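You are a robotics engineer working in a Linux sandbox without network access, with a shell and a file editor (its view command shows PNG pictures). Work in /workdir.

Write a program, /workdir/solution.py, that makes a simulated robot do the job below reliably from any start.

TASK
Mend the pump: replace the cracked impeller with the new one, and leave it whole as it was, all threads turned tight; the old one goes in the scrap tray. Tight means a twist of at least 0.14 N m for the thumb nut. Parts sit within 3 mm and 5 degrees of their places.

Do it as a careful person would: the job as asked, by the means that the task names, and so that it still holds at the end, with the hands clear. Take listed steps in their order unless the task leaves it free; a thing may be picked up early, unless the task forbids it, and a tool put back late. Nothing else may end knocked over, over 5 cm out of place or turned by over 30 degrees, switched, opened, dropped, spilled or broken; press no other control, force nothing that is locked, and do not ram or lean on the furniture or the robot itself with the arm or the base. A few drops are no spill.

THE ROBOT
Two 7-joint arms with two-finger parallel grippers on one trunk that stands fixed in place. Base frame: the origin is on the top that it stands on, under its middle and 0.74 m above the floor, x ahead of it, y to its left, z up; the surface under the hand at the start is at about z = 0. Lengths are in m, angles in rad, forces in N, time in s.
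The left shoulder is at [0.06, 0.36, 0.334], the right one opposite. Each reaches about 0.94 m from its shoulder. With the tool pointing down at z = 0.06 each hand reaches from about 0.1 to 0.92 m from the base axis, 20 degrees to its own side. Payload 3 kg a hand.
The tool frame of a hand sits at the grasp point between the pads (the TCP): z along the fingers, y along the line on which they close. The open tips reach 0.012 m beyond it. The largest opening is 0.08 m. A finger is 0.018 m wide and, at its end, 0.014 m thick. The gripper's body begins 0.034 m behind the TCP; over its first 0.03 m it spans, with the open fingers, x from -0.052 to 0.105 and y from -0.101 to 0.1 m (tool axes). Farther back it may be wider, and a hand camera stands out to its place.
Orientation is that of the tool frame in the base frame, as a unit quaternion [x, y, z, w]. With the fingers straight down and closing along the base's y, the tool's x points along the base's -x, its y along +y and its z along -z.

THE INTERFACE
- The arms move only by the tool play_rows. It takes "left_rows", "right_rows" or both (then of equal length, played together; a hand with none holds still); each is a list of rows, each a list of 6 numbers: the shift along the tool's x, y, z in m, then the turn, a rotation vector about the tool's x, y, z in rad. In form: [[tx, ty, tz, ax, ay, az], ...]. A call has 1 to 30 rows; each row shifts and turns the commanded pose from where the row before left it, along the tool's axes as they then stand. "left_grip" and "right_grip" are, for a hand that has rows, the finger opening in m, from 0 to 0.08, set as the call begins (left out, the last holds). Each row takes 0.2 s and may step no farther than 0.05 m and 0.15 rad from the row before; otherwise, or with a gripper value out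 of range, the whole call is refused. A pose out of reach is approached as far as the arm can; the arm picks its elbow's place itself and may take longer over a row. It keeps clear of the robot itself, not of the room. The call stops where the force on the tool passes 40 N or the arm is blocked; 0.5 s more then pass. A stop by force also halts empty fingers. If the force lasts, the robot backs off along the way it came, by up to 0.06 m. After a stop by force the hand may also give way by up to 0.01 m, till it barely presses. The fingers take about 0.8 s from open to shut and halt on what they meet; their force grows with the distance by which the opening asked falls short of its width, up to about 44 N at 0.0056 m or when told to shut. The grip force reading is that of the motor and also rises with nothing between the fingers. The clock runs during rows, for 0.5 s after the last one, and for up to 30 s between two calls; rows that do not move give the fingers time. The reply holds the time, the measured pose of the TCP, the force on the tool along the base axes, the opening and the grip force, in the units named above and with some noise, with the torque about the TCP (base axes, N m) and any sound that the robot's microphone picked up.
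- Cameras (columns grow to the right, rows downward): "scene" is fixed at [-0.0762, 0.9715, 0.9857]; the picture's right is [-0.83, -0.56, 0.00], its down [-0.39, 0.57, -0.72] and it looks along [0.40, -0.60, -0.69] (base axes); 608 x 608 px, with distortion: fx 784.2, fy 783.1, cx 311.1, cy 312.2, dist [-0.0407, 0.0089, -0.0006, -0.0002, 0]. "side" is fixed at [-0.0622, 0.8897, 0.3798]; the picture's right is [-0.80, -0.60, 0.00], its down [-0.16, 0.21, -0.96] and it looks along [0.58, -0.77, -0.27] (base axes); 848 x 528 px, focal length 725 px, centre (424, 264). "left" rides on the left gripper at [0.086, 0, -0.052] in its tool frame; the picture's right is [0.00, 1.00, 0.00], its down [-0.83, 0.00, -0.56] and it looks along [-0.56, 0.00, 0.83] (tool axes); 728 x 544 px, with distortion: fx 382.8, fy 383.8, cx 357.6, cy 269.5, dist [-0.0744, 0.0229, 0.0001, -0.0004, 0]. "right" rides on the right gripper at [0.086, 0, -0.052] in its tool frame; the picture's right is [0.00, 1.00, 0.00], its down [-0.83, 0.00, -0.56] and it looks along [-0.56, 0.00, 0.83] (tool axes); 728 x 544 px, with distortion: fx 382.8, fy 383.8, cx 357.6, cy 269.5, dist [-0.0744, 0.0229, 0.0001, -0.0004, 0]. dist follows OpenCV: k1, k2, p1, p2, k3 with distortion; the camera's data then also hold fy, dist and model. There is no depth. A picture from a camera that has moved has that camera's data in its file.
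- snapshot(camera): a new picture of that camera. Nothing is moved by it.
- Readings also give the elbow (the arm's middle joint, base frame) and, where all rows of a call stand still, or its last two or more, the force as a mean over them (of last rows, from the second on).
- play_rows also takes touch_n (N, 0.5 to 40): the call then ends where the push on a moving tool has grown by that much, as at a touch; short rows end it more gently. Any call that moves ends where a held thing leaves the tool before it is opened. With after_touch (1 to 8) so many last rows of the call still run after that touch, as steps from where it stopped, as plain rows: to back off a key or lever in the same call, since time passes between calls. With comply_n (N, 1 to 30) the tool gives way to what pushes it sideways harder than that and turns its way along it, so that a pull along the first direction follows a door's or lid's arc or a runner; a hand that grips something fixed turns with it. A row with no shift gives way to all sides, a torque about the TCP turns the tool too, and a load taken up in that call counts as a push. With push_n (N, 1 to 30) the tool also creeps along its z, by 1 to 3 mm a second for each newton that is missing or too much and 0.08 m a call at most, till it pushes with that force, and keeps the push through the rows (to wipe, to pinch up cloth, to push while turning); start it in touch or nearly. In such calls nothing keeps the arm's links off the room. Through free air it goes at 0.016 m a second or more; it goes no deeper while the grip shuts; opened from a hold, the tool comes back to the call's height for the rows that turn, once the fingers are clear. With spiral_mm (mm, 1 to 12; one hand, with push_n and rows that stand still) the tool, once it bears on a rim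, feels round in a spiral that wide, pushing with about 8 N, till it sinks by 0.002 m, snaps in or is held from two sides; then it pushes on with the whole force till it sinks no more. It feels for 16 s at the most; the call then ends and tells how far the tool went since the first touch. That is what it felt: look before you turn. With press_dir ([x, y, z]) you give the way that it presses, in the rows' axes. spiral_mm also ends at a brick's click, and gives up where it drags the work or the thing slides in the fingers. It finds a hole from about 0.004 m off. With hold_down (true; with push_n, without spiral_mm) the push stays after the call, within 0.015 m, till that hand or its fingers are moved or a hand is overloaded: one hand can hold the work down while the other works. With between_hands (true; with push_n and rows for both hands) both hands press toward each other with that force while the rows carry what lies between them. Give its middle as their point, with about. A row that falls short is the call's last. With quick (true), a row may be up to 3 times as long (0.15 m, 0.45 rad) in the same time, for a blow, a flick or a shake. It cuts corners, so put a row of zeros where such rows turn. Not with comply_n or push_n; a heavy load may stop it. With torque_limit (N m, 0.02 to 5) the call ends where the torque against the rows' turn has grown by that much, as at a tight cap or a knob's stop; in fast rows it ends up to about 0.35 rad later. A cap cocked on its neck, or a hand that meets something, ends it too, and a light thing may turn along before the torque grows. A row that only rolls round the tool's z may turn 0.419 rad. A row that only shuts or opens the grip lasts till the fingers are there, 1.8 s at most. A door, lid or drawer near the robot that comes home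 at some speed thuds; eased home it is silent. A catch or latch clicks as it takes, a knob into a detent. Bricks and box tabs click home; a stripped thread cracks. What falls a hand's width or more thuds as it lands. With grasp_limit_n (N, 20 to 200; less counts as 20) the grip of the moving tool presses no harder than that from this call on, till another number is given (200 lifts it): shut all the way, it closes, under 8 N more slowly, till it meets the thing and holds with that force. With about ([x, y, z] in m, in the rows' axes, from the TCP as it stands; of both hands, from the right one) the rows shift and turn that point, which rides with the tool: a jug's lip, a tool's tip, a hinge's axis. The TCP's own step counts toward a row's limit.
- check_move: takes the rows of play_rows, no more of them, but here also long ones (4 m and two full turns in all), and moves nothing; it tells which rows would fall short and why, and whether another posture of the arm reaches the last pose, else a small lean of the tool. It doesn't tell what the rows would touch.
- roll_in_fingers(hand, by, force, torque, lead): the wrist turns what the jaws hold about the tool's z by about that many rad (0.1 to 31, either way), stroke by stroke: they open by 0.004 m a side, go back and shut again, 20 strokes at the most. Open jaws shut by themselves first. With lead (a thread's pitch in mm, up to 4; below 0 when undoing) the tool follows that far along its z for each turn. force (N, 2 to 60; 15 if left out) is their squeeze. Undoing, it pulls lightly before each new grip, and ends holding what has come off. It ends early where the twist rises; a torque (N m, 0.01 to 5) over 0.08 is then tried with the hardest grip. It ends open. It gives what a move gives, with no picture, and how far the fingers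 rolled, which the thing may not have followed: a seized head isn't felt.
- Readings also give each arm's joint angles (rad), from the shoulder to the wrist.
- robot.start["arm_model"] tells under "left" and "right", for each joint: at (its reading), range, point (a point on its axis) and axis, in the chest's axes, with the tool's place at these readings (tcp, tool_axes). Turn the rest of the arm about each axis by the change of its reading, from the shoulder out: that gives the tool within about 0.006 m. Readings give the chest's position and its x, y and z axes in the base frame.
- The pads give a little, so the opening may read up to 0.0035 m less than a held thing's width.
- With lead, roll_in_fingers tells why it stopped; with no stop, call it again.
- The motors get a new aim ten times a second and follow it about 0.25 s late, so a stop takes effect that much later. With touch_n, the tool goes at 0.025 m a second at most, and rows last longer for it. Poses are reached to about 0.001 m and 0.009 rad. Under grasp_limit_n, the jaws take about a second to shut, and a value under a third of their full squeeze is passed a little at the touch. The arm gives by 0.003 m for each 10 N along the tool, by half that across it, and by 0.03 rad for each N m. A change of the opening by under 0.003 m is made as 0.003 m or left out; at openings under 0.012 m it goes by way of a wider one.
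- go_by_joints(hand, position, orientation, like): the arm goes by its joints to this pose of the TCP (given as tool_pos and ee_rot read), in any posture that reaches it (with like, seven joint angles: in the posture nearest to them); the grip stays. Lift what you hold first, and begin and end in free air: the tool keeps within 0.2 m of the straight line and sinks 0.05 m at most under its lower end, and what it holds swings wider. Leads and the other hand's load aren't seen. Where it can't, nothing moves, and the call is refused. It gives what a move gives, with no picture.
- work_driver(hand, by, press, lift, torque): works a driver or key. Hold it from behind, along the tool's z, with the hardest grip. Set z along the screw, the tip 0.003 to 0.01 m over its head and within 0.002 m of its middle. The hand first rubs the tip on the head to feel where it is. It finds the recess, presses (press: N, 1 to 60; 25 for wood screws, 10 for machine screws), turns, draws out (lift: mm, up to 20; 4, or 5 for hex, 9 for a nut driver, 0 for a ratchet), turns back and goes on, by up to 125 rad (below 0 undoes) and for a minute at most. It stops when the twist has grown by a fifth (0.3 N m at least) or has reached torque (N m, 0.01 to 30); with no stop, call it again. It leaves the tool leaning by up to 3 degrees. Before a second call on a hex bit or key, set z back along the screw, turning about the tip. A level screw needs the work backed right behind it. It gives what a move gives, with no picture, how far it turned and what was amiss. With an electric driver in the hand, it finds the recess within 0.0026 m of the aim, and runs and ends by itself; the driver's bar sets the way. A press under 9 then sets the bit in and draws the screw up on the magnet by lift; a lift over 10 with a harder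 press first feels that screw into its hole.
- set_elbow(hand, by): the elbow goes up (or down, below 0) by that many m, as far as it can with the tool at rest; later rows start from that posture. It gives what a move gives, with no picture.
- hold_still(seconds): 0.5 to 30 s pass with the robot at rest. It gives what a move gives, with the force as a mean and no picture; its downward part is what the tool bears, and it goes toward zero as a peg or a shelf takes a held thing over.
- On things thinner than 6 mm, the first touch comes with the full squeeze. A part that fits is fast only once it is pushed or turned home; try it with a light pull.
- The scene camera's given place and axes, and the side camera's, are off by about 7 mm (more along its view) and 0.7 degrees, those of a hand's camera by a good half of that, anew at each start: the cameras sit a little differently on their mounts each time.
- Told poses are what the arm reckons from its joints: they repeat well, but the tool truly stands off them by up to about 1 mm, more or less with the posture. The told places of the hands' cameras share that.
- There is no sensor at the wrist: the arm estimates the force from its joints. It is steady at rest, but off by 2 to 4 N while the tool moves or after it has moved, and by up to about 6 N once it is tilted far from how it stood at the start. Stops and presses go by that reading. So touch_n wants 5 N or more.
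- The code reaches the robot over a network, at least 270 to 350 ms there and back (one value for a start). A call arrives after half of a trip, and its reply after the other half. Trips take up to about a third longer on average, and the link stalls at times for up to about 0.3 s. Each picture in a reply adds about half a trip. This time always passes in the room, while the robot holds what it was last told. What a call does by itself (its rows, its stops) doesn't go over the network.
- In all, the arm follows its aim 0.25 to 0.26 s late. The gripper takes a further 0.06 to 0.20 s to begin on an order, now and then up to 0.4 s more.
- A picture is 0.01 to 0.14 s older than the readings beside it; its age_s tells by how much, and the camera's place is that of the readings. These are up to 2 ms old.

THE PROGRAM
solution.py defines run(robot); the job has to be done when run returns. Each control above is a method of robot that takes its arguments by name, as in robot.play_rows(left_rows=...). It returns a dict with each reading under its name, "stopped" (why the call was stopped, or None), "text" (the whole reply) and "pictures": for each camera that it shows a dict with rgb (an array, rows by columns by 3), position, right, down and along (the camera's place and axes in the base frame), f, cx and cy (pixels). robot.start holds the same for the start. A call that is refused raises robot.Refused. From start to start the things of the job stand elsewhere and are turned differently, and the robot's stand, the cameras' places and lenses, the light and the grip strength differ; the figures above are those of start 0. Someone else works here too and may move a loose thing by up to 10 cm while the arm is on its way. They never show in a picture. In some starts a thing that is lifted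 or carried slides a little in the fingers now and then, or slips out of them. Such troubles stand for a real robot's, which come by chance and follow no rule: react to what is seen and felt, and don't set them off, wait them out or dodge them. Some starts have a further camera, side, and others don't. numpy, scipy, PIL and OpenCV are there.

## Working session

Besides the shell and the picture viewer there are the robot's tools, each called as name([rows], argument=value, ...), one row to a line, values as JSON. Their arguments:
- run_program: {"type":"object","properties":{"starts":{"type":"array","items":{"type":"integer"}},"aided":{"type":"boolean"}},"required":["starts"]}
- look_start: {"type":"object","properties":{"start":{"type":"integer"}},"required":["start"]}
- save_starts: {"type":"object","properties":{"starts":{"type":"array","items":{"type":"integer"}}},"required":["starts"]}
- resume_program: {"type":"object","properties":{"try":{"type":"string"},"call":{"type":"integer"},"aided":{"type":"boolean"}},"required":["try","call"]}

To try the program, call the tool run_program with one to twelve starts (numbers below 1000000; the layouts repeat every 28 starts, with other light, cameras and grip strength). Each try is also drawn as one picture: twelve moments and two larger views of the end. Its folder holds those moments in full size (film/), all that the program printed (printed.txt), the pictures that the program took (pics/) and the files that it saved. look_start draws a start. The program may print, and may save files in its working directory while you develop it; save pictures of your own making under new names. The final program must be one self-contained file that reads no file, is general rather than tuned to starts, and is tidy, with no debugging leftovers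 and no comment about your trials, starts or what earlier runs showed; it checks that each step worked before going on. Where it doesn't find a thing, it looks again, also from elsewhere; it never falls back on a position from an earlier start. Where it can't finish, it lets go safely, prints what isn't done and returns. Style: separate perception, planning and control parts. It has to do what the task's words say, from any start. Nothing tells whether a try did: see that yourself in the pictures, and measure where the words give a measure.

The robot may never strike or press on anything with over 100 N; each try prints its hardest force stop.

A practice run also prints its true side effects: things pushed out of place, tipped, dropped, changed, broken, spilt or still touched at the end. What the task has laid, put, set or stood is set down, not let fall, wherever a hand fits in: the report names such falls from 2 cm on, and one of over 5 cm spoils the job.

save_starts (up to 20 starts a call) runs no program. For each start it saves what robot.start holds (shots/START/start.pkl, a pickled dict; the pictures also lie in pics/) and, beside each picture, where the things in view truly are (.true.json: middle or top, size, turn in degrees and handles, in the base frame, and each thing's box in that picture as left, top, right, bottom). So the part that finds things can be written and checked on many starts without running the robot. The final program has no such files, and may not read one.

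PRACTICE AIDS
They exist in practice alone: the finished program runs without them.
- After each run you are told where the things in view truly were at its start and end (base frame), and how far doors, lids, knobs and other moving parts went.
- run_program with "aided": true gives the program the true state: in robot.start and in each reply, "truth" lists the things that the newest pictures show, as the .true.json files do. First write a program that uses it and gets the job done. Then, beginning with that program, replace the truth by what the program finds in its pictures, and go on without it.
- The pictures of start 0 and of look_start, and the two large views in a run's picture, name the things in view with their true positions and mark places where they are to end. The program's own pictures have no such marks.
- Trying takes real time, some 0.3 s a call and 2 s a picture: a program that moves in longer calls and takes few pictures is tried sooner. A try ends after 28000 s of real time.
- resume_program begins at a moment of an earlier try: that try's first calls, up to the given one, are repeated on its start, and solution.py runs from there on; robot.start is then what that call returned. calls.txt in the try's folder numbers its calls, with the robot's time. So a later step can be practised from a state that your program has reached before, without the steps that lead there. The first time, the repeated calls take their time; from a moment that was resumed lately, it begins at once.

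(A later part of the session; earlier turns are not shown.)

```bash
cd /workdir && cat src/10_head.py src/20_camera.py
```

```text
"""Mend the drain pump: open it, swap the cracked impeller for the new one, and close it tight."""
from collections import namedtuple
from functools import partial
from itertools import islice

import cv2
import numpy as np
from scipy.spatial.transform import Rotation

# ======================================================================================================================
# Geometry
# ======================================================================================================================

UP = np.array([0.0, 0.0, 1.0])


def wrap(angle, period=2 * np.pi):
    return (angle + period / 2) % period - period / 2


def level(angle):
    """The level unit vector (or vectors) of that bearing."""
    return np.stack([np.cos(angle), np.sin(angle), np.zeros_like(angle, dtype=float)], -1)


def rotation(vector):
    return cv2.Rodrigues(np.asarray(vector, float))[0]


def rotation_vector(matrix):
    return cv2.Rodrigues(matrix)[0].ravel()


def apart(a, b):
    """The distance seen from above."""
    return np.linalg.norm(np.asarray(a)[..., :2] - np.asarray(b)[..., :2], axis=-1)


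def at_height(point, z):
    return np.array([point[0], point[1], z])


class Frame(namedtuple("Frame", "p axes")):
    """A place with an orientation. A thing's frame lies in the middle of its foot, with z up along its axis."""

    @property
    def yaw(self):
        return np.arctan2(self.axes[1, 0] - self.axes[0, 1], self.axes[0, 0] + self.axes[1, 1])

    @property
    def tilt(self):
        return np.arccos(np.clip(self.axes[2, 2], -1, 1))

    def point(self, local):
        return self.p + np.asarray(local, float) @ self.axes.T

    def local(self, point):
        return (point - self.p) @ self.axes

    def carry(self, inner):
        """The frame that stands at inner as seen from this one."""
        return Frame(self.point(inner.p), self.axes @ inner.axes)

    def relative(self, other):
        """The other frame as seen from this one."""
        return Frame(self.local(other.p), self.axes.T @ other.axes)

    def nudged(self, values, basis):
        """Shifted along the axes of basis and turned about them."""
        return basis.carry(Frame(values[:3], rotation(values[3:6]))).carry(basis.relative(self))


def upright(p, yaw=0.0):
    return Frame(np.array(p, float), rotation(UP * yaw))


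def cylinder(radius, low, high, centre=np.zeros(3), count=24):
    """The corners of an upright cylinder."""
    rim = centre + radius * level(np.linspace(0, 2 * np.pi, count, endpoint=False))
    return np.vstack([rim + UP * low, rim + UP * high])


def lattice(xs, ys, zs):
    return np.stack(np.meshgrid(xs, ys, zs), -1).reshape(-1, 3).astype(float)


# ======================================================================================================================
# The things of the job (m, rad)
# ======================================================================================================================

PLATE_SIZE, PLATE_TOP = np.array([0.1904, 0.1403]), 0.0087
TRAY_SIZE, TRAY_FLOOR, TRAY_RIM = np.array([0.15, 0.12]), 0.004, 0.020
LEAFLET_WIDTH, LEAFLET_DEPTH, LEAFLET_HEIGHT, LEAFLET_SLOPE = 0.42, 0.193, 0.265, 1.0

STUD_ANGLES = np.radians([90, 210, 330])            # from the outlet's direction
STUDS = 0.046 * level(STUD_ANGLES)
STUD_TOP, THREAD_TOP, NUT_SEAT, PITCH = 0.093, 0.090, 0.084, 0.001
SHAFT_TOP, IMPELLER_SEAT, HOUSING_SEAT = 0.068, 0.057, 0.054
TIGHT = 0.14                                        # N m

# pieces: convex bodies. marks: level circles that show on it, as (middle, radius, sign of the step in brightness going
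# outward). turns: how many ways round it looks the same (0 for any). grip: the TCP's height over its foot when it is
# held. width: what the fingers read then. opening: how far they open for it.
Part = namedtuple("Part", "name colour pieces marks turns radius height grip width opening")

NUT = Part("thumb nut", "dark", [cylinder(0.0096, 0.003, 0.014)], [(UP * 0.014, 0.0032, 1)],
           turns=0, radius=0.010, height=0.014, grip=0.015, width=0.0183, opening=0.028)
NEW_IMPELLER = Part("new impeller", "white",
                    [cylinder(0.0072, 0, 0.0201), lattice([-0.022, 0.022], [-0.00125, 0.00125], [0, 0.012]),
                     lattice([-0.00125, 0.00125], [-0.022, 0.022], [0, 0.012])], [(UP * 0.0201, 0.0072, 0)],
                    turns=4, radius=0.022, height=0.021, grip=0.0252, width=0.0127, opening=0.026)
OLD_IMPELLER = NEW_IMPELLER._replace(name="cracked impeller", colour="tan")
HOUSING = Part("housing", "grey",
               [cylinder(0.035, 0, 0.0295, count=40), cylinder(0.0162, 0.030, 0.0535),
                cylinder(0.0098, 0.025, 0.0637)[:, ::-1] + [0, 0.0184, 0.0162],
                *(cylinder(0.008, 0, 0.030, stud) for stud in STUDS)],
               [(UP * 0.054, 0.0128, 1), *((stud + UP * 0.030, 0.0033, 1) for stud in STUDS)],
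               turns=1, radius=0.068, height=0.054, grip=0.047, width=0.0314, opening=0.046)


def fingers(opening):
    """The two fingers as convex bodies in the tool frame."""
    tip = lattice([-0.009, 0.009], [0.0, 0.015], [-0.010, 0.011])
    stem = np.vstack([lattice([-0.010, 0.010], [0.007, 0.017], [-0.008]),
                      lattice([-0.014, 0.014], [0.020, 0.044], [-0.036])])
    return [(piece + [0, opening / 2, 0]) * [1, side, 1] for piece in (tip, stem) for side in (1, -1)]


# ======================================================================================================================
# Perception
# ======================================================================================================================

class View:
    """One picture of a hand camera, with the geometry that ties it to the base frame."""

    def __init__(self, picture, tool, opening, mount=np.zeros(6), gains=np.ones(3)):
        u, _, vt = np.linalg.svd(np.array([picture["right"], picture["down"], picture["along"]], float).T)
        self.told = Frame(np.array(picture["position"], float), u @ vt)
        self.camera = self.told.nudged(mount, self.told)
        self.tool = tool
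        self.focal = np.array([picture["f"], picture.get("fy", picture["f"])], float)
        self.centre = np.array([picture["cx"], picture["cy"]], float)
        self.distortion = np.array(picture.get("dist", np.zeros(5)), float)
        self.rgb = cv2.GaussianBlur(np.asarray(picture["rgb"], np.float32), (0, 0), 0.7)
        self.cues = colour_cues(self.rgb * gains.astype(np.float32))
        self.tones = tones_of(self.cues)
        self.cues["seen"] = np.ones(self.rgb.shape[:2], np.float32)
        self.hide(fingers(opening), tool)

    def hide(self, pieces, frame):
        """Leave out of account what these bodies cover."""
        self.cues["seen"] *= 1 - cv2.dilate(self.draw(pieces, frame), np.ones((5, 5), np.uint8))

    def project(self, points):
        local = self.camera.local(points)
        depth = np.maximum(local[..., 2], 1e-3)
        x, y = np.clip(local[..., 0] / depth, -3, 3), np.clip(local[..., 1] / depth, -3, 3)
        k1, k2, p1, p2, k3 = self.distortion
        r2 = x * x + y * y
        near = np.minimum(r2, 2.0)
        gain = 1 + near * (k1 + near * (k2 + near * k3))
        return np.stack([x * gain + 2 * p1 * x * y + p2 * (r2 + 2 * x * x),
                         y * gain + 2 * p2 * x * y + p1 * (r2 + 2 * y * y)], -1) * self.focal + self.centre

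    def draw(self, pieces, frame):
        """The mask of the pixels that these bodies would cover."""
        mask = np.zeros(self.rgb.shape[:2], np.uint8)
        for piece in pieces:
            cv2.fillConvexPoly(mask, cv2.convexHull(np.int32(self.project(frame.point(piece)) * 16)), 1, shift=4)
        return mask

    def sample(self, cue, pixels):
        """The cue's values at a two-dimensional array of pixels; zero outside the picture."""
        return sample(self.cues[cue], pixels)

    def at(self, cue, points):
        return self.sample(cue, self.project(points)[None])[0]


def sample(image, pixels):
    pixels = pixels.astype(np.float32)
    return cv2.remap(image, pixels[..., 0], pixels[..., 1], cv2.INTER_LINEAR)


def colour_gains(picture):
    """Channel gains that give the table, which fills most of an overview, its usual hue."""
    rgb = cv2.GaussianBlur(np.asarray(picture["rgb"], np.float32), (0, 0), 1.0)[::4, ::4].reshape(-1, 3) + 6
    hues = np.log(rgb[:, [0, 2]] / rgb[:, [1]])
    usual = table = np.array([0.23, -0.27])
    for width in (0.18, 0.14, 0.1, 0.1, 0.07, 0.07):
        table = np.median(hues[np.linalg.norm(hues - table, axis=1) < width], 0)
    return np.exp(np.insert(usual - table, 1, 0.0))


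def colour_cues(rgb):
    """Masks of the colours that matter, and the pictures in which edges are traced."""
    r, g, b = np.moveaxis(cv2.GaussianBlur(rgb, (0, 0), 0.8) + 6, 2, 0)
    red, blue = np.log(r / g), np.log(b / g)
    light = np.log(rgb.mean(2) + 12)
    wood = (red > 0.09) & (red < 0.42) & (blue < -0.10) & (blue > -0.55) & (red + blue < 0.14)
    grey = (red > -0.045) & (red < 0.13) & (blue > -0.2) & (blue < 0.12)
    usual = np.median(light[wood] if wood.any() else light)
    masks = {
        "wood": wood,
        "grey": grey,
        "dark": (np.abs(red) < 0.15) & (np.abs(blue) < 0.2) & (light < usual + 0.5) | (light < usual - 1.0),
        "pale": (np.abs(red) < 0.16) & (np.abs(blue) < 0.22) & (light > usual - 0.15),
        "white": (red > -0.08) & (red < 0.18) & (blue > -0.23) & (blue < 0.15) & (light > usual - 0.9),
        "tan": (red > 0.15) & (red < 0.6) & (blue < -0.36) & (red + blue < 0.1),
        "teal": (red < -0.045) & (blue > -0.13) & (blue < 0.16),
        "blue": (blue > 0.2) & (red < 0.0),
        "red": (red + blue > 0.24) & (red > 0.2),
        "yellow": (blue < -0.5) & (red + blue < -0.35),
    }
    cues = {name: np.float32(mask) for name, mask in masks.items()}
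    cues.update(light=light, redness=red, blueness=blue, colour=np.log(rgb + 12),
                greenish=2 * (rgb[..., 1] - rgb[..., 0]) / (rgb[..., 1] + rgb[..., 0] + 24))
    return cues


TONES = 16 ** 3


def tones_of(cues):
    """For each pixel, the number of its class of brightness and hue."""
    grades = (cues["light"] - 2.5) / 0.2, (cues["redness"] - cues["blueness"]) / 0.12 + 8, \
        (cues["redness"] + cues["blueness"]) / 0.16 + 8.5
    return np.ravel_multi_index(np.int32(grades), (16, 16, 16), mode="clip")


# A piece of outline in a thing's own frame: points on it, its direction there, a direction that leads outward, the cue
# that steps there, the sign of that step going outward (0 for any change), and the colour that lies beyond, if known.
Edge = namedtuple("Edge", "points along outward cue sign beyond", defaults=[None])
Fit = namedtuple("Fit", "frame support")


def best_of(fits):
    return max(fits, key=lambda fit: fit.support)


def round_edge(centre, radius, sign):
    angles = np.linspace(0, 2 * np.pi, int(np.clip(radius * 5000, 24, 64)), endpoint=False)
    return Edge(centre + radius * level(angles), level(angles + np.pi / 2), level(angles),
                "light" if sign else "colour", sign)


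def normals_of(edge, frame, view):
    """An edge's pixels and its outward normals there."""
    pixels, along, outward = (view.project(frame.point(edge.points + 1e-3 * way))
                              for way in (0.0, edge.along, edge.outward))
    normals = (along - pixels)[:, ::-1] * [1, -1]
    normals *= np.sign((normals * (outward - pixels)).sum(1, keepdims=True))
    return pixels, normals / (np.linalg.norm(normals, axis=1, keepdims=True) + 1e-9)


def silhouette(pieces, frame, view):
    """The outline that these bodies together show to the camera."""
    rows = []
    for piece in pieces:
        hull = piece[cv2.convexHull(np.float32(view.project(frame.point(piece))), returnPoints=False)[:, 0]]
        for a, b in zip(hull, np.roll(hull, -1, 0)):
            length = np.linalg.norm(b - a)
            count = int(np.ceil(length / 0.002))
            for share in (np.arange(count) + 0.5) / count:
                point = a + (b - a) * share
                rows.append([point, (b - a) / length, (point - piece.mean(0)) * 50])
    edge = Edge(*np.swapaxes(rows, 0, 1), "colour", 0)
    pixels, normals = normals_of(edge, frame, view)
    outer = sample(view.draw(pieces, frame), (pixels + 3 * normals)[None])[0] == 0
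    return Edge(edge.points[outer], edge.along[outer], edge.outward[outer], "colour", 0)


def trace(edge, frame, view, reach):
    """Look for the step along each normal. Returns where it lies, the normals, which were found and which in sight."""
    pixels, normals = normals_of(edge, frame, view)
    offsets = np.arange(-reach - 1.0, reach + 1.01, 0.25)
    profile = view.sample(edge.cue, pixels[:, None] + normals[:, None] * offsets[:, None])
    step, offsets = profile[:, 6:] - profile[:, :-6], offsets[3:-3]
    step = step * edge.sign if edge.sign else np.sqrt((step ** 2).mean(2))
    peaks = (step[:, 1:-1] >= step[:, :-2]) & (step[:, 1:-1] > step[:, 2:])
    best = (step[:, 1:-1] * peaks * np.exp(-(offsets[1:-1] / reach) ** 2)).argmax(1) + 1
    rows = np.arange(len(best))
    before, peak, after = step[rows, best - 1], step[rows, best], step[rows, best + 1]
    shift = offsets[best] + 0.125 * (before - after) / np.minimum(before - 2 * peak + after, -1e-6)
    in_sight = view.sample("seen", pixels[:, None] + normals[:, None] * [[-2], [2]]).min(1) > 0.99
    found = in_sight & peaks[rows, best - 1] & (peak > 0.04)
    pixels = pixels + normals * np.where(found, shift, 0)[:, None]
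    found &= view.sample("seen", pixels[None])[0] > 0.99
    if edge.beyond:
        found &= view.sample(edge.beyond, (pixels + 4 * normals)[None])[0] > 0.5
    return pixels, normals, found, in_sight


def fit_values(views, outline, arrange, start, spread, reaches):
    """Fit values so that a thing's outline lies on the edges in the views; spread is how far from zero they may be.
    arrange(values, view) gives the thing's frame. Returns them and the share of the outline that the edges bear out."""
    values, support = np.array(start, float), 0.0
    for reach in reaches:
        traced = []
        for view in views:
            frame = arrange(values, view)
            parts = [(e.points, *trace(e, frame, view, reach)) for e in outline(frame, view) if len(e.points)]
            traced.append([np.concatenate(column) for column in zip(*parts)])

        def misses(trial):
            rows = []
            for each, (points, pixels, normals, found, _) in zip(views, traced):
                placed = arrange(trial, each).point(points)
                rows.append(((each.project(placed) - pixels) * normals).sum(1)[found])
            return np.concatenate(rows)

        miss = misses(values)
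        slopes = np.stack([(misses(values + nudge) - miss) / 1e-5 for nudge in np.eye(len(values)) * 1e-5], 1)
        change = np.zeros(len(values))
        for scale in np.array([1, 0.6, 0.4, 0.3, 0.3]) * reach:
            weighted = slopes.T / (1 + ((miss + slopes @ change) / scale) ** 2) ** 2 / 4
            change = np.linalg.solve(weighted @ slopes + np.diag(spread ** -2.0),
                                     -weighted @ miss - values / spread ** 2)
        values += change
        support = (np.abs(misses(values)) < 1.0).sum() / max(sum(t[4].sum() for t in traced), 30)
    return values, support


def fit_frame(views, outline, frame, spread, reaches, basis=None):
    """Fit a thing's frame; spread is how far off it may be along and about the axes of basis."""
    basis = basis or upright(frame.p)
    values, support = fit_values(views, outline, lambda v, view: frame.nudged(v, basis), np.zeros(6), spread, reaches)
    return Fit(frame.nudged(values, basis), support)


class Grid:
    """A level map of the table, onto which views are laid."""

    def __init__(self, centre, half, cell):
        self.cell = cell
        xs, ys = (np.arange(c - half, c + half, cell) for c in centre[:2])
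        self.points = np.stack([*np.meshgrid(xs, ys, indexing="ij"), np.zeros((len(xs), len(ys)))], -1)

    def lay(self, views, cues, height):
        """Maps of the cues in a level plane; each cell is taken from the nearest view that sees it."""
        maps, nearest = np.zeros((len(cues), *self.points.shape[:2]), np.float32), np.inf
        for view in views:
            pixels = view.project(self.points + UP * height)
            distance = np.where(view.sample("seen", pixels) > 0.99, apart(self.points, view.camera.p), np.inf)
            maps = np.where(distance < nearest, [view.sample(cue, pixels) for cue in cues], maps)
            nearest = np.minimum(nearest, distance)
        return maps

    def score(self, terms, half, yaw=0.0):
        """How well a pattern fits at each cell. A term is a map and a stencil, which is a function of x and y in the
        thing's frame; it scores the map's mean under the stencil."""
        span = np.arange(-int(half / self.cell), int(half / self.cell) + 1) * self.cell
        x, y = np.meshgrid(span, span, indexing="ij")
        x, y = x * np.cos(yaw) + y * np.sin(yaw), y * np.cos(yaw) - x * np.sin(yaw)
        kernels = [np.float32(stencil(x, y)) for _, stencil in terms]
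        return sum(cv2.filter2D(image, -1, kernel / kernel.sum(), borderType=cv2.BORDER_CONSTANT)
                   for (image, _), kernel in zip(terms, kernels))

    def match(self, terms, half, yaws, allowed):
        """The place where a pattern fits best, with its score."""
        scores = np.array([np.where(allowed, self.score(terms, half, yaw), -np.inf) for yaw in yaws])
        turn, *cell = np.unravel_index(scores.argmax(), scores.shape)
        return Fit(upright(self.points[tuple(cell)], yaws[turn]), float(scores.max()))


def band(size, inner, outer):
    """The stencil of a strip along a rectangle's border, from inner to outer (outward counts as positive)."""
    def stencil(x, y):
        outside = np.maximum(np.abs(x) - size[0] / 2, np.abs(y) - size[1] / 2)
        return (outside >= inner) & (outside <= outer)
    return stencil


def ring(inner, outer):
    return lambda x, y: (np.hypot(x, y) >= inner) & (np.hypot(x, y) <= outer)


def strip(near, far, inner, outer):
    """The stencil from near to far along x, and from inner to outer on both sides of it."""
    return lambda x, y: (x >= near) & (x <= far) & (np.abs(y) >= inner) & (np.abs(y) <= outer)
```

```bash
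cd /workdir && cat src/30_pump.py
```

```text
def search_rectangle(views, colour, size, height, near, within):
    """The rough place of a coloured rectangle on the table, or None."""
    best, yaws = Fit(upright(near), 0.0), np.radians(np.arange(0, 180, 5))
    for half, cell in ((within, 0.005), (0.012, 0.0015)):
        grid = Grid(best.frame.p, half + 0.14, cell)
        own, wood = grid.lay(views, (colour, "wood"), height)
        terms = [(own - wood, band(size, -0.018, -0.001)), (wood - own, band(size, 0.001, 0.016)),
                 (-wood, band(size, -1, 0))]
        best = grid.match(terms, 0.14, yaws, apart(grid.points, best.frame.p) < half)
        yaws = best.frame.yaw + np.radians(np.arange(-4, 4.1, 1))
    return best.frame if best.support > 0.9 else None


def search_tray(views, colour, near, within):
    return search_rectangle(views, colour, TRAY_SIZE, TRAY_RIM * 0.7, near, within)


def search_pump(views, near, within):
    """The rough place of the pump, or None. Its yellow coil tells which way round it stands."""
    plate = search_rectangle(views, "teal", PLATE_SIZE, PLATE_TOP / 2, near, within)
    if plate is None:
        return None
    coil = lattice([-0.05, -0.04], np.linspace(-0.025, 0.025, 6), [0.02, 0.03, 0.04])
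    return max((plate, upright(plate.p, plate.yaw + np.pi)),
               key=lambda pump: sum(view.at("yellow", pump.point(coil)).mean() for view in views))


def search_leaflet(views, pump):
    """The middle of the foot of the leaflet's face, which stands behind the pump with x away from it, or None."""
    grid = Grid(pump.p + [0.2, 0, 0], 0.55, 0.005)
    wood, pale = grid.lay(views, ("wood", "pale"), 0.0)
    half = LEAFLET_WIDTH / 2
    terms = [(pale - wood, strip(0.003, 0.03, 0, half)), (wood - pale, strip(-0.02, -0.002, 0, half)),
             (0.4 * (wood - pale), strip(-0.005, 0.015, half + 0.005, half + 0.03))]
    allowed = (grid.points[..., 0] > pump.p[0] + 0.06) & (apart(grid.points, pump.p) < 0.42)
    best = grid.match(terms, half + 0.04, np.radians(np.arange(-16, 17, 2)), allowed)
    return best.frame if best.support > 0.9 else None


def search_cloth(views, pump):
    """Points that cover the yellow cloth beside the work."""
    grid = Grid(pump.p, 0.8, 0.02)
    yellow, = grid.lay(views, ("yellow",), 0.03)
    thick = cv2.morphologyEx(np.uint8(yellow > 0.5), cv2.MORPH_OPEN, np.ones((3, 3), np.uint8)) > 0
    return grid.points[thick & (apart(grid.points, pump.p) > 0.15)]


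def bare_table(views, centre):
    """Points of a grid on the table, and how far the bare wood reaches around each."""
    grid = Grid(centre, 0.45, 0.005)
    wood = np.max([grid.lay([view], ("wood",), 0.0)[0] for view in views], 0)
    room = cv2.distanceTransform(cv2.medianBlur(np.uint8(wood > 0.5), 3), cv2.DIST_L2, 5) * grid.cell
    return grid.points[::2, ::2].reshape(-1, 3), room[::2, ::2].ravel()


def plate_edges(pump, view):
    """The jig plate's silhouette: its lower edge on the sides that face the camera, else its upper edge."""
    eye, edges = pump.local(view.camera.p), []
    for axis, sign in ((0, 1), (0, -1), (1, 1), (1, -1)):
        outward, along = np.eye(3)[axis] * sign, np.eye(3)[1 - axis]
        height = 0.0 if sign * eye[axis] > PLATE_SIZE[axis] / 2 else PLATE_TOP
        shares = np.linspace(-0.44, 0.44, 24)[:, None]
        points = outward * PLATE_SIZE[axis] / 2 + along * shares * PLATE_SIZE[1 - axis] + UP * height
        edges.append(Edge(points, along, outward, "greenish", -1, "wood"))
    return edges


def pump_outline(circles):
    return lambda pump, view: plate_edges(pump, view) + [round_edge(*each) for each in circles]


INLET_CIRCLES = [(UP * (HOUSING_SEAT + HOUSING.height), HOUSING.marks[0][1], 1)]
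NUT_CIRCLES = [(stud + UP * (NUT_SEAT + NUT.height), NUT.marks[0][1], 1) for stud in STUDS]
STANDING = np.array([0.01, 0.01, 1e-6, 1e-6, 1e-6, 0.1])


def calibrate(views, pump, doubt):
    """Fit the camera's mount and the closed pump's place, known to within doubt, to views from several sides."""
    def arrange(trial, view):
        view.camera = view.told.nudged(trial[6:], view.told)
        return pump.nudged(trial, pump)

    spread = np.r_[STANDING * doubt / 0.01, np.full(3, 0.004), np.full(3, 0.008)]
    values, _ = fit_values(views, plate_edges, arrange, np.zeros(12), spread, (24, 16, 8, 4))
    values, support = fit_values(views, pump_outline(INLET_CIRCLES + NUT_CIRCLES), arrange, values, spread,
                                 (8, 5, 3, 2, 2))
    return Fit(pump.nudged(values, pump), support), values[6:]


def refine_pump(view, pump, closed):
    """The pump's exact place from one near view, or None if it isn't where it was."""
    rough = fit_frame([view], plate_edges, pump, STANDING, (12, 6, 3)).frame
    fit = fit_frame([view], pump_outline(INLET_CIRCLES if closed else []), rough, STANDING, (3, 2, 2))
    return fit.frame if fit.support > 0.35 else None


def part_outline(part):
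    def outline(frame, view):
        facing = frame.local(view.camera.p)[2] > part.height
        return [silhouette(part.pieces, frame, view)] + [round_edge(*mark) for mark in part.marks if facing]
    return outline


def overlap(view, part, frame):
    """How well the part's silhouette fits a patch of its colour that stands out from its ground: 1 at best."""
    mask = view.draw(part.pieces, frame)
    left, top, width, height = cv2.boundingRect(mask)
    rim = 1 + int(0.004 * view.focal[0] / np.linalg.norm(frame.p - view.camera.p))
    window = np.s_[max(top - rim, 0):top + height + rim, max(left - rim, 0):left + width + rim]
    mask, tones, seen = mask[window], view.tones[window], view.cues["seen"][window] > 0
    inside, around = (mask > 0) & seen, (cv2.dilate(mask, np.ones((2 * rim + 1,) * 2, np.uint8)) > mask) & seen
    if inside.sum() < max(0.6 * mask.sum(), 50) or around.sum() < 50:
        return 0.0
    within, beside = (np.bincount(tones[region], minlength=TONES) / region.sum() for region in (inside, around))
    own = view.cues[part.colour][window]
    distinct = (1 - np.minimum(within, beside).sum()) * min(own[inside].mean() / 0.6, 1)
    return float(0.7 * distinct + 0.3 * (own[inside].mean() - own[around].mean()))


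def climb(score, frame, step, spin):
    """Slide and turn a frame on the level, in ever smaller steps, while that raises its score."""
    best = Fit(frame, score(frame))
    moves = [sign * np.eye(6)[axis] * size for axis, size in ((0, step), (1, step), (5, spin)) if size for sign in (1, -1)]
    for scale in (1, 0.5, 0.25, 0.125):
        for _ in range(8):
            tries = [best.frame.nudged(move * scale, upright(best.frame.p)) for move in moves]
            better = best_of(Fit(each, score(each)) for each in tries)
            if better.support <= best.support:
                break
            best = better
    return best


def search_spots(view, part, near, within, height):
    """Spots of the part's size and colour, at that height, that differ from their ground on all sides; best first."""
    grid = Grid(near, within + 2.5 * part.radius, 0.002)
    maps = [grid.score([(image, ring(0, part.radius / 2))], part.radius)
            for image in grid.lay([view], (part.colour, "seen", "light", "redness", "blueness"), height)]
    own, seen, tone = maps[0], maps[1], np.stack(maps[2:], -1) / (maps[1][..., None] + 1e-6) * [0.4, 1, 1]
    steps = np.int32(level(np.arange(8) * np.pi / 4)[:, :2] * (part.radius + 0.014) / grid.cell)
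    contrasts = np.sort([np.linalg.norm(tone - np.roll(tone, step, (0, 1)), axis=-1) for step in steps], 0)
    merits = np.minimum(contrasts[1], 0.3) * own * (seen > 0.7) * (apart(grid.points, near) < within)
    while merits.max() > 0.02:
        spot = grid.points[np.unravel_index(merits.argmax(), merits.shape)]
        merits[apart(grid.points, spot) < part.radius * 1.2] = 0
        yield spot


def search_part(view, part, near, within, floor):
    """Fits of the likeliest places of a loose part, best first; floor(point) is the height of what lies there."""
    def grounded(frame):
        return frame._replace(p=at_height(frame.p, floor(frame.p)))

    def score(frame):
        return overlap(view, part, grounded(frame))

    yaws = np.arange(0, 2 * np.pi / part.turns, np.pi / 9) if part.turns else [0.0]
    spots = search_spots(view, part, near, within, floor(near) + part.height / 2)
    fits = [best_of(climb(score, upright(spot, yaw), max(part.radius / 10, 0.003), 0.12 if part.turns else 0) for yaw in yaws)
            for spot in [near, *islice(spots, int(0.24 / part.radius))]]
    return sorted((Fit(grounded(frame), support) for frame, support in fits), key=lambda fit: -fit.support)


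def find_part(view, part, near, within, floor):
    """The exact place of a part that stands upright within that distance, or None. The nearest good match counts."""
    spread = STANDING * [0.3, 0.3, 1, 1, 1, 1 if part.turns else 1e-5]
    fits = []
    for rough in search_part(view, part, near, within, floor)[:10]:
        frame, support = fit_frame([view], part_outline(part), rough.frame, spread, (5, 3, 2, 2))
        fits.append(Fit(frame, support + overlap(view, part, frame)))
    good = [fit for fit in fits if fit.support > max(1.3, max(each.support for each in fits) - 0.15)]
    return min((fit.frame for fit in good), key=lambda frame: apart(frame.p, near), default=None)


def refine_held(view, part, hold):
    """The frame, as seen from the tool, of a part that was gripped at hold and may have slid or swung since."""
    def refit(frame):
        return fit_frame([view], part_outline(part), frame, spread, (4, 3, 2, 2), view.tool)

    spread = np.array([0.0002, 0.0001, 0.002, 0.002, 0.005, 0.02 if part.turns else 1e-6])
    gripped = view.tool.carry(hold)
    fits = [refit(gripped._replace(p=gripped.p - UP * slide)) for slide in np.arange(-0.002, 0.0125, 0.001)]
    best = refit(best_of(fits).frame)
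    return Fit(view.tool.relative(best.frame), best.support)


def shows_ground(view, colour, centre, radius):
    """Whether what can be seen of that level disc has this colour."""
    disc = np.vstack([cylinder(share * radius, 0, 0, centre) for share in (0.3, 0.65, 1.0)])
    seen = view.at("seen", disc)
    return (view.at(colour, disc) * seen).sum() >= 0.7 * seen.sum()
```

```bash
cd /workdir && cat src/40_plan.py
```

```text
# ======================================================================================================================
# Planning
# ======================================================================================================================

HAND = np.vstack([lattice([-0.052, -0.035, -0.01, 0.015, 0.035], np.linspace(-0.101, 0.101, 9), [-0.034, -0.08]),
                  lattice([0.06, 0.085, 0.105], [-0.025, 0, 0.025], [-0.034, -0.075]),
                  cylinder(0.055, -0.12, -0.18, count=12), cylinder(0.055, -0.24, -0.29, count=12)])
CAMERA, SIGHT = np.array([0.086, 0.0, -0.052]), np.array([-np.sin(0.45), 0.0, np.cos(0.45)])
ARM_CLEARANCE = 0.075       # kept from the middle of the other arm's links
RIGHT_WALL = -0.50          # the top of an upper arm that leans back meets the wall just beyond this y
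ROBOT_COLUMNS = [(0, 0, 0.065, 0.115), (-0.02, 0, 0.035, 1.0),
                 *((0.06, y, *size) for y in (-0.36, 0.36) for size in ((0.09, 0.07), (0.072, 0.3)))]
SWEEP = 0.85        # a hand on a nut can turn so far both ways before a finger meets the inlet
LEANS = (0.0, 0.15, 0.25, 0.35, 0.45, -0.25, -0.45, 0.7, -0.7)


class Pose(namedtuple("Pose", "p yaw lean")):
    """A pose of the tool: fingers down, turned by yaw, their tips leaning toward the camera's side by lean."""

    @property
    def frame(self):
        return Frame(self.p, rotation(UP * self.yaw) @ np.diag([-1.0, 1.0, -1.0]) @ rotation([0, self.lean, 0]))

    def at(self, z):
        return self._replace(p=at_height(self.p, z))

    def moved(self, shift):
        return self._replace(p=self.p + shift)

    def turned(self, angle):
        return self._replace(yaw=self.yaw + angle)

    def resembles(self, other):
        return (apart(self.p, other.p) < 0.04 and abs(self.p[2] - other.p[2]) < 0.07
                and abs(wrap(self.yaw - other.yaw, np.pi)) < 0.5 and abs(self.lean - other.lean) < 0.3)

    def following(self, before, after):
        """The pose moved along with a thing that stood at before and stands at after."""
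        return Pose(after.point(before.local(self.p)), self.yaw + wrap(after.yaw - before.yaw), self.lean)


def gripping(part, foot, yaw, lean):
    """The pose in which the pads meet a part that stands on that point."""
    return Pose(foot + UP * (part.grip + 0.004 * abs(np.sin(lean))) + level(yaw) * 0.009 * np.sin(lean), yaw, lean)


def placing(hold, foot, yaw):
    """The pose in which a part, held at hold as seen from the tool, stands upright on that point."""
    pose = Pose(foot, yaw, np.arctan2(hold.axes[0, 2], -hold.axes[2, 2]))
    return pose.moved(-pose.frame.axes @ hold.p)


class ArmModel:
    """The kinematics of one arm, with its elbow kept upright."""

    def __init__(self, start, hand):
        model, chest = start["arm_model"][hand], np.array(start["chest position"])
        self.reading, self.limits = np.array(model["at"]), np.array(model["range"])
        self.points, self.axes = np.array(model["point"]) + chest, np.array(model["axis"])
        self.axes /= np.linalg.norm(self.axes, axis=1, keepdims=True)
        self.tool = Frame(np.array(model["tcp"]) + chest, np.array(model["tool_axes"]).T)
        self.shoulder, self.sense = self.points[0], np.sign(self.axes[0, 2])
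        ahead, outward, z = (0.16, 0.33, 0.42) if hand == "left" else (0.39, 0.01, 0.66)
        self.rest = Pose(at_height(self.shoulder + [ahead, outward, 0], z), np.arctan2(outward, ahead), 0.0)

    def heading(self, point):
        return np.arctan2(point[1] - self.shoulder[1], point[0] - self.shoulder[0])

    def yaws(self, point, yaw, period):
        """The yaws a whole number of periods from this one that the wrist's range covers there."""
        low, high = np.sort(self.heading(point) - self.sense * self.limits[6])
        return np.arange(low + (yaw - low) % period, high, period)

    def forward(self, joints):
        """The tool's frame, and a point on each joint's axis with that axis."""
        moved, points, axes = upright(np.zeros(3)), [], []
        for point, axis, angle in zip(self.points, self.axes, joints - self.reading):
            points.append(moved.point(point))
            axes.append(moved.axes @ axis)
            turn = rotation(axis * angle)
            moved = moved.carry(Frame(point - turn @ point, turn))
        return moved.carry(self.tool), np.array(points), np.array(axes)

    def solve(self, pose):
        """The joint angles for a pose, whatever their limits, or None."""
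        heading, goal, free = self.heading(pose.p), pose.frame, [0, 1, 3, 4, 5, 6]
        joints = np.array([self.sense * heading, 0.2, 0, 2.3, 0, 0.7, self.sense * (heading - pose.yaw)])
        for _ in range(20):
            tool, points, axes = self.forward(joints)
            error = np.r_[goal.p - tool.p, 0.3 * rotation_vector(goal.axes @ tool.axes.T)]
            if np.linalg.norm(error) < 3e-4:
                return joints
            slopes = np.vstack([np.cross(axes, tool.p - points).T, 0.3 * axes.T])[:, free]
            change = np.linalg.solve(slopes.T @ slopes + 1e-4 * np.eye(6), slopes.T @ error)
            joints[free] += change * min(1, 0.5 / np.abs(change).max())
        return None

    def reaches(self, pose):
        """Whether the arm can come straight down to this pose: off its limits, unstretched and clear of the wall."""
        margin = np.array([0.1, 0.1, 0.1, 0.025, 0.1, 0.1, 0.1])
        for z in sorted({pose.p[2], max(pose.p[2], 0.13), max(pose.p[2], 0.22)}):
            joints = self.solve(pose.at(z))
            if joints is None or (np.abs(joints - self.limits.mean(1)) > np.ptp(self.limits, axis=1) / 2 - margin).any():
                return False
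            if joints[3] < 0.8 or self.forward(joints)[1][2, 1] < RIGHT_WALL + 0.015:
                return False
        return True

    def skeleton(self, pose):
        """Points along the middle of the arm's links, its hand and its camera in this pose."""
        tool, points, axes = self.forward(self.solve(pose))
        bones = [(self.shoulder - 0.06 * axes[1], self.shoulder + 0.06 * axes[1]), (self.shoulder, points[3]),
                 (points[3], points[5]), (points[5], tool.p), tool.point([[0, -0.07, -0.06], [0, 0.07, -0.06]]),
                 tool.point([[0, 0, -0.06], CAMERA])]
        return np.vstack([np.linspace(a, b, 8) for a, b in bones])


class Item:
    """One of the pump's parts: where it belongs on the pump, and where it is."""

    def __init__(self, part, seat, fitted=True):
        self.part, self.seat, self.fitted = part, upright(seat), fitted
        self.place = None           # its frame while it lies loose
        self.doubtful = True        # whether it has to be looked for before it is taken
        self.parking = None         # the spot on the table that is kept for it
        self.slack = 0              # of a nut on its stud: how many strokes it stands off its seat


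class Scene:
    """What stands on the table, as last seen."""

    def __init__(self):
        self.pump = self.leaflet = self.table = None
        self.trays, self.cloth = {}, np.zeros((0, 3))
        self.nuts = [Item(NUT, stud + UP * NUT_SEAT) for stud in STUDS]
        self.housing = Item(HOUSING, UP * HOUSING_SEAT)
        self.old, self.new = Item(OLD_IMPELLER, UP * IMPELLER_SEAT), Item(NEW_IMPELLER, UP * IMPELLER_SEAT, False)
        self.items = [self.housing, *self.nuts, self.old, self.new]

    def floor(self, point):
        """The height of what a part would stand on there."""
        grounds = [(self.pump, PLATE_SIZE, PLATE_TOP), *((tray, TRAY_SIZE, TRAY_FLOOR) for tray in self.trays.values())]
        return next((z for frame, size, z in grounds if (np.abs(frame.local(point)[:2]) < size / 2).all()), 0.0)

    def bodies(self, but):
        """What could be mistaken for this item in a picture, as pieces and their frame."""
        face = lattice([0], [-LEAFLET_WIDTH / 2, LEAFLET_WIDTH / 2], [0.03, LEAFLET_HEIGHT])
        face[:, 0] = face[:, 2] / np.tan(LEAFLET_SLOPE)
        others = [(item.part.pieces, self.pump.carry(item.seat) if item.fitted else item.place)
                  for item in self.items if item is not but and (item.fitted or item.place)]
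        return [([cylinder(0.055, 0.04, STUD_TOP)], self.pump), ([face], self.leaflet), *others]

    def columns(self, but):
        """Upright cylinders (x, y, radius, height) that cover the robot's feet and the things, but for one item."""
        rows = list(ROBOT_COLUMNS)
        if self.leaflet is None:
            return np.array(rows + [(0, 0, 2.0, LEAFLET_HEIGHT)])
        pump = [((0, 0), 0.056, 0.098 if self.housing.fitted else STUD_TOP), ((-0.045, 0), 0.035, 0.05)]
        if self.housing.fitted:
            pump += [((0, 0), 0.017, 0.108), ((0.055, 0.018), 0.017, 0.081)]
        rows += [(*self.pump.point([*centre, 0])[:2], radius, height) for centre, radius, height in pump]
        span = np.linspace(-0.5, 0.5, 21)
        rim = np.vstack([lattice(span, [-0.5, 0.5], [0]), lattice([-0.5, 0.5], span, [0])]) * [*TRAY_SIZE, 0]
        rows += [(x, y, 0.005, TRAY_RIM) for tray in self.trays.values() for x, y, _ in tray.point(rim)]
        rows += [(x, y, 0.03, 0.13) for x, y, _ in self.cloth]
        rows += [(*item.place.p[:2], item.part.radius, item.place.p[2] + item.part.height)
                 for item in self.items if item.place is not None and item is not but]
        return np.array(rows)

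    def gap(self, points, but=None):
        """How far these points stay from the things on the table and from the wall behind the leaflet."""
        columns = self.columns(but)
        gap = np.maximum(apart(points[:, None], columns) - columns[:, 2], points[:, 2:] - columns[:, 3]).min()
        if self.leaflet is None:
            return gap
        low = points[points[:, 2] < PLATE_TOP + 0.002]
        gap = (np.abs(self.pump.local(low)[:, :2]) - PLATE_SIZE / 2).max(1).min(initial=gap)
        x, y, z = self.leaflet.local(points).T
        face = z * np.cos(LEAFLET_SLOPE) - x * np.sin(LEAFLET_SLOPE)
        to_wall = self.leaflet.p[0] + LEAFLET_DEPTH + 0.02 - points[:, 0].max()
        return min(gap, to_wall, np.max([face, np.abs(y) - LEAFLET_WIDTH / 2, z - LEAFLET_HEIGHT], 0).min())


class Planner:
    """Chooses poses and routes for one arm while the other one rests."""

    def __init__(self, model, other, scene):
        self.model, self.scene, self.other = model, scene, other.skeleton(other.rest)
        self.shunned = []           # poses that the arm has failed to get to

    def allows(self, pose):
        return not any(pose.resembles(other) for other in self.shunned) and self.model.reaches(pose)

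    def gap(self, points, but=None):
        to_arm = np.linalg.norm(points[:, None] - self.other, axis=2).min() - ARM_CLEARANCE
        return min(self.scene.gap(points, but), to_arm)

    def room(self, pose, item):
        """The tool's clearance as it holds the item there. Within the pump only the hand counts, not the fingers."""
        within = apart(pose.p, self.scene.pump.p) < 0.056 and pose.p[2] > SHAFT_TOP
        points = HAND if within else np.vstack([HAND, *fingers(item.part.opening)])
        points = pose.frame.point(points)
        return self.gap(np.vstack([points, points + UP * max(0.16 - pose.p[2], 0)]), item)

    def usable(self, poses, item, margin=0.002, sweep=(0.0,)):
        """Those poses that are clear and within reach, also turned by the angles of sweep; the roomiest come first."""
        rooms = [min(self.room(pose.turned(angle), item) for angle in sweep) for pose in poses]
        merits = [min(room, 0.03) - 0.004 * abs(pose.yaw - self.model.heading(pose.p)) for pose, room in zip(poses, rooms)]
        return (poses[i] for i in np.argsort(merits)[::-1]
                if rooms[i] > margin and all(self.allows(poses[i].turned(angle)) for angle in sweep))

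    def any_yaw(self, point):
        return self.model.yaws(point, self.model.heading(point), np.pi / 8)

    def grips(self, item, frame, lean, margin=0.002):
        return self.usable([gripping(item.part, frame.p, yaw, lean) for yaw in self.any_yaw(frame.p)], item, margin)

    def setting(self, item, hold, foot, margin=0.002):
        """A pose in which the held item stands on that point, turned any way, or None."""
        return next(self.usable([placing(hold, foot, yaw) for yaw in self.any_yaw(foot)], item, margin), None)

    def turning(self, nut):
        """The middle of a stroke on this nut's stud, with the fingers on either side of the inlet's direction, or None."""
        seat = self.scene.pump.carry(nut.seat)
        yaws = self.model.yaws(seat.p, self.scene.pump.yaw + np.arctan2(nut.seat.p[1], nut.seat.p[0]), np.pi)
        poses = [gripping(NUT, seat.p, yaw, 0.0) for yaw in yaws]
        return next(self.usable(poses, nut, sweep=np.linspace(-SWEEP, SWEEP, 5)), None)

    def fitting(self, item, hold):
        """A pose in which the held item sits in its place on the pump, or None."""
        seat, lean = self.scene.pump.carry(item.seat), placing(hold, UP, 0.0).lean
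        if item.part is NUT:
            return self.turning(item) if abs(lean) < 0.1 else None
        if item.part is HOUSING:
            yaws = self.model.yaws(seat.p, seat.yaw - placing(hold, UP, 0.0).frame.carry(hold).yaw, 2 * np.pi)
            return next(self.usable([placing(hold, seat.p, yaw) for yaw in yaws], item), None) if abs(lean) < 0.1 else None
        return self.setting(item, hold, seat.p) if abs(lean) < 0.5 else None

    def parking(self, item):
        """A bare spot near the pump where the item is out of the way and easy to take from above, or None."""
        scene, radius = self.scene, item.part.radius
        points, bare = scene.table
        free = (bare > max(radius + 0.006, 0.035)) & (points[:, 0] > 0.1) & (apart(points, scene.pump.p) < 0.4)
        for other in scene.items:
            for spot in (other.parking, other.place and other.place.p):
                if other is not item and spot is not None:
                    free &= apart(points, spot) > radius + other.part.radius + 0.03
        crowding = sum(np.maximum(0.11 + radius - apart(points, tray.p), 0) for tray in scene.trays.values())
        for index in np.flatnonzero(free)[np.argsort((apart(points, scene.pump.p) + 3 * crowding)[free])]:
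            pose = gripping(item.part, points[index], self.model.heading(points[index]), 0.0)
            if self.model.reaches(pose) and next(self.grips(item, upright(points[index]), 0.0, 0.02), None):
                return points[index]
        return None

    def viewpoint(self, target, distance, turn=0.0, leans=(0.45, 0.25, 0.0)):
        """A pose from which the camera sees the target from about that distance, or None."""
        heading = self.model.heading(target)
        for farther in (0.0, 0.04, 0.08):
            for shift in (0.0, 0.03, -0.03, 0.06):
                for lean in leans:
                    pose = Pose(target + shift * level(heading), heading + turn * self.model.sense, lean)
                    pose = pose.moved(-pose.frame.axes @ (CAMERA + SIGHT * (distance + farther + 0.17 * abs(lean))))
                    if self.gap(pose.frame.point(np.vstack([HAND, *fingers(0.08)]))) > 0.015 and self.allows(pose):
                        return pose
        return None

    def swing_gap(self, start, goal, swept):
        """The least clearance of these tool points, and of the arm, as the joints swing from start to goal."""
        ends = [self.model.solve(pose) for pose in (start, goal)]
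        if any(joints is None for joints in ends):
            return -np.inf
        line, gaps = np.linspace(start.p, goal.p, 25), []
        for joints in np.linspace(*ends, 25):
            tool, points, _ = self.model.forward(joints)
            body = tool.point(swept)
            gaps += [self.gap(body), body[:, 2].min(), points[2, 1] - RIGHT_WALL,
                     0.18 - np.linalg.norm(line - tool.p, axis=1).min(), tool.p[2] - line[:, 2].min() + 0.045]
        return min(gaps)

    def swing(self, start, goal, swept):
        """Start and goal, both raised as little as lets the joints swing clear from one to the other, or None."""
        best, widest, lowest = None, 0.0, min(start.p[2], goal.p[2])
        for height in np.arange(lowest, max(lowest + 0.01, 0.44), 0.015):
            ends = [pose.at(max(pose.p[2], height)) for pose in (start, goal)]
            gap = self.swing_gap(*ends, swept)
            if gap > widest + 0.002:
                best, widest = ends, gap
            if widest > 0.015:
                break
        return best

    def route(self, start, goal, swept, splits=2):
        """The swings that lead from start to above goal, or None. Where one won't do, the way is halved."""
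        swing = self.swing(start, goal, swept)
        if swing or not splits:
            return swing and [swing]
        halfway = Pose(*((a + b) / 2 for a, b in zip(start, goal)))
        reach = np.clip(apart(halfway.p, self.model.shoulder), 0.42, 0.6) * level(self.model.heading(halfway.p))
        halfway = halfway._replace(p=at_height(self.model.shoulder + reach, max(halfway.p[2], 0.2)))
        first = self.route(start, halfway, swept, splits - 1)
        second = first and self.route(first[-1][1], goal, swept, splits - 1)
        return second and first + second


def choose_grip(planners, item, frame, suits):
    """The planner and the pose that take the item with the least lean, at best so that suits(planner, hold) is met."""
    planners = sorted(planners, key=lambda planner: abs(apart(planner.model.shoulder, frame.p) - 0.45))
    first = None
    for lean in LEANS:
        for planner in planners:
            for pose in islice(planner.grips(item, frame, lean), None if item.part is HOUSING else 1):
                if suits(planner, pose.frame.relative(frame)):
                    return planner, pose
                first = first or (planner, pose)
    return first
```

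```bash
cd /workdir && cat src/50_arm.py
```

```text
# ======================================================================================================================
# Control
# ======================================================================================================================

class Setback(Exception):
    """Something didn't work out that may on another try."""


def needed(value, lack):
    if value is None:
        raise Setback(lack)
    return value


class Arm:
    """Moves one arm and reads its senses."""

    def __init__(self, robot, hand, planner):
        self.robot, self.hand, self.planner = robot, hand, planner
        self.mount, self.gains = np.zeros(6), None          # of its camera
        self.item = self.hold = None                        # what it carries, and that thing's frame seen from the tool
        self.report = ""                                    # the text of the last reply
        self.read(robot.start)
        self.adopt_pose()

    def read(self, reply):
        self.tool = Frame(np.array(reply[self.hand + "_tool_pos"], float),
                          Rotation.from_quat(reply[self.hand + "_ee_rot"]).as_matrix())
        self.joints, self.opening = reply[self.hand + "_joint angles"], reply[self.hand + "_opening"]

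    def adopt_pose(self):
        """Take the measured pose for the commanded one, as the robot does after a stop."""
        model, axes = self.planner.model, self.tool.axes
        yaw = model.heading(self.tool.p) - model.sense * self.joints[6]
        yaw += wrap(np.arctan2(-axes[0, 1], axes[1, 1]) - yaw)
        self.command, self.aim = self.tool, Pose(self.tool.p, yaw, np.arctan2(axes[2, 0], -axes[2, 2]))

    def shun(self, pose, reason):
        """Have the planner choose other poses than this one for now. Returns the setback to raise."""
        self.planner.shunned.append(pose)
        return Setback(reason)

    def order(self, control, goal, **arguments):
        """Give one order that ends at goal. Returns whether it ended early, at the touch or twist that it waited for."""
        try:
            reply = control(**arguments)
        except self.robot.Refused as refusal:
            raise self.shun(goal, f"a move was refused: {refusal}") from None
        self.read(reply)
        self.report, feeling = reply["text"], "spiral_mm" in arguments
        stop = reply["stopped"] or ("out of reach" if "out of reach" in self.report else "")
        if feeling or stop and "row's line" not in self.report:
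            self.adopt_pose()
        else:
            self.aim = goal.at(self.tool.p[2]) if stop else goal
            self.command = self.aim.frame
        if self.item and self.opening < self.item.part.width / 2:
            self.item.place = upright(at_height(self.tool.carry(self.hold).p, 0))
            lost, self.item = self.item, None
            raise Setback(f"the {lost.part.name} slipped out of the fingers")
        if stop and "asked" not in stop and not feeling:
            raise self.shun(goal, stop) if "blocked" in stop or "reach" in stop else Setback(stop)
        return bool(stop)

    def play(self, poses, grip=None, **options):
        """Pass through these poses, a row for each."""
        frames = [self.command] + [pose.frame for pose in poses]
        steps = [a.relative(b) for a, b in zip(frames, frames[1:])]
        options[self.hand + "_rows"] = [np.r_[step.p, rotation_vector(step.axes)].round(7).tolist() for step in steps]
        if grip is not None:
            options[self.hand + "_grip"] = grip
        return self.order(self.robot.play_rows, poses[-1], **options)

    def slide(self, *goals, step=0.02, **options):
        """Go in straight lines through poses near by."""
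        poses = []
        for a, b in zip((self.aim, *goals), goals):
            count = int(np.clip(np.linalg.norm(b.p - a.p) / step + 1, np.hypot(b.yaw - a.yaw, b.lean - a.lean) / 0.1 + 1, 28))
            poses += [Pose(*(x + (y - x) * (i + 1) / count for x, y in zip(a, b))) for i in range(count)]
        return self.play(poses, **options)

    def rise(self, by, step=0.01):
        self.slide(self.aim.moved(UP * by), step=step)

    def lower(self, z, force=6.0, step=0.003):
        """Go straight down to that height or till something pushes back. Returns whether it did."""
        return self.slide(self.aim.at(z), step=step, touch_n=force)

    def come_down(self, z):
        """Go straight down to that height, where nothing should be in the way."""
        if self.lower(z, 8.0, 0.01) and self.tool.p[2] > z + 0.002:
            self.rise(0.004)
            if self.lower(z, 8.0, 0.01) and self.tool.p[2] > z + 0.002:
                raise self.shun(self.aim, "something is in the hand's way")

    def grip(self, opening):
        self.play([self.aim], opening)

    def stroke(self, goal, grip, step=0.4, **options):
        """Set the fingers at the goal's place, then roll to its yaw. Returns whether the twist asked for ended it."""
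        start, count = goal._replace(yaw=self.aim.yaw), int(abs(goal.yaw - self.aim.yaw) / step) + 1
        yaws = np.linspace(start.yaw, goal.yaw, count + 1)
        return self.play([start] + [goal._replace(yaw=yaw) for yaw in yaws], grip, **options)

    def travel(self, goal):
        """Go to any pose: up as far as needed, across by the joints, and down."""
        load = [self.hold.point(piece) for piece in self.item.part.pieces] if self.item else []
        route = self.planner.route(self.aim, goal, np.vstack([HAND, *fingers(self.opening), *load]))
        if route is None:
            raise self.shun(goal, "there is no free way for the hand")
        for start, end in route:
            if self.aim.p[2] < start.p[2] - 0.001:
                self.slide(start)
            self.order(self.robot.go_by_joints, end, hand=self.hand, position=end.p.tolist(),
                       orientation=Rotation.from_matrix(end.frame.axes).as_quat().tolist(),
                       like=self.planner.model.solve(end).tolist())
        if goal.p[2] < self.aim.p[2] - 0.001:
            self.come_down(goal.p[2])

    def look(self):
        picture = self.robot.snapshot(camera=self.hand)["pictures"][self.hand]
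        if self.gains is None:
            self.gains = colour_gains(picture)
        return View(picture, self.tool, self.opening, self.mount, self.gains)

    def clasp(self, part):
        """Shut the fingers, and check that they have met the part."""
        self.grip(0.0)
        if abs(self.opening - part.width) > 0.003:
            raise Setback(f"the fingers didn't meet the {part.name}")

    def take(self, item, frame):
        """Count the item, which stood at frame when the fingers shut, as carried from now on."""
        self.item, self.hold = item, self.tool.relative(frame)
        item.fitted, item.place, item.doubtful = False, None, True

    def let_go(self, part):
        """Open the fingers and draw the hand off the part."""
        self.grip(part.opening)
        self.rise(0.035)

    def release(self):
        """Leave the carried item where it is."""
        item, self.item = self.item, None
        item.place = None if item.fitted else self.tool.carry(self.hold)
        self.let_go(item.part)

    def feel_in(self, rim, depth):
        """Lower the carried part from above the pose in which it would stand on a rim, till it has sunk in by depth.
        Where it bears on the rim, feel round for the way in."""
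        for _ in range(3):
            self.slide(rim.at(self.aim.p[2]))
            if self.lower(rim.p[2] + 0.003):
                raise Setback(f"the {self.item.part.name} has shifted in the fingers")
            self.lower(rim.p[2] - depth - 0.003, step=0.002)
            if self.tool.p[2] > rim.p[2] - depth:
                self.play([self.aim] * 2, push_n=8, spiral_mm=3, press_dir=(-UP @ self.command.axes).tolist())
            if self.tool.p[2] < rim.p[2] - depth:
                return
            self.slide(self.aim.at(rim.p[2] + 0.006), step=0.002)
        raise Setback(f"the {self.item.part.name} doesn't go into its place")

    def holds_fast(self):
        """Whether the gripped thing withstands a light pull. If it does, the hand gives way again."""
        start, before = self.aim, self.tool.p[2]
        self.rise(0.004, step=0.002)
        if self.tool.p[2] - before > 0.002:
            return False
        self.slide(start, step=0.002)
        return True
```

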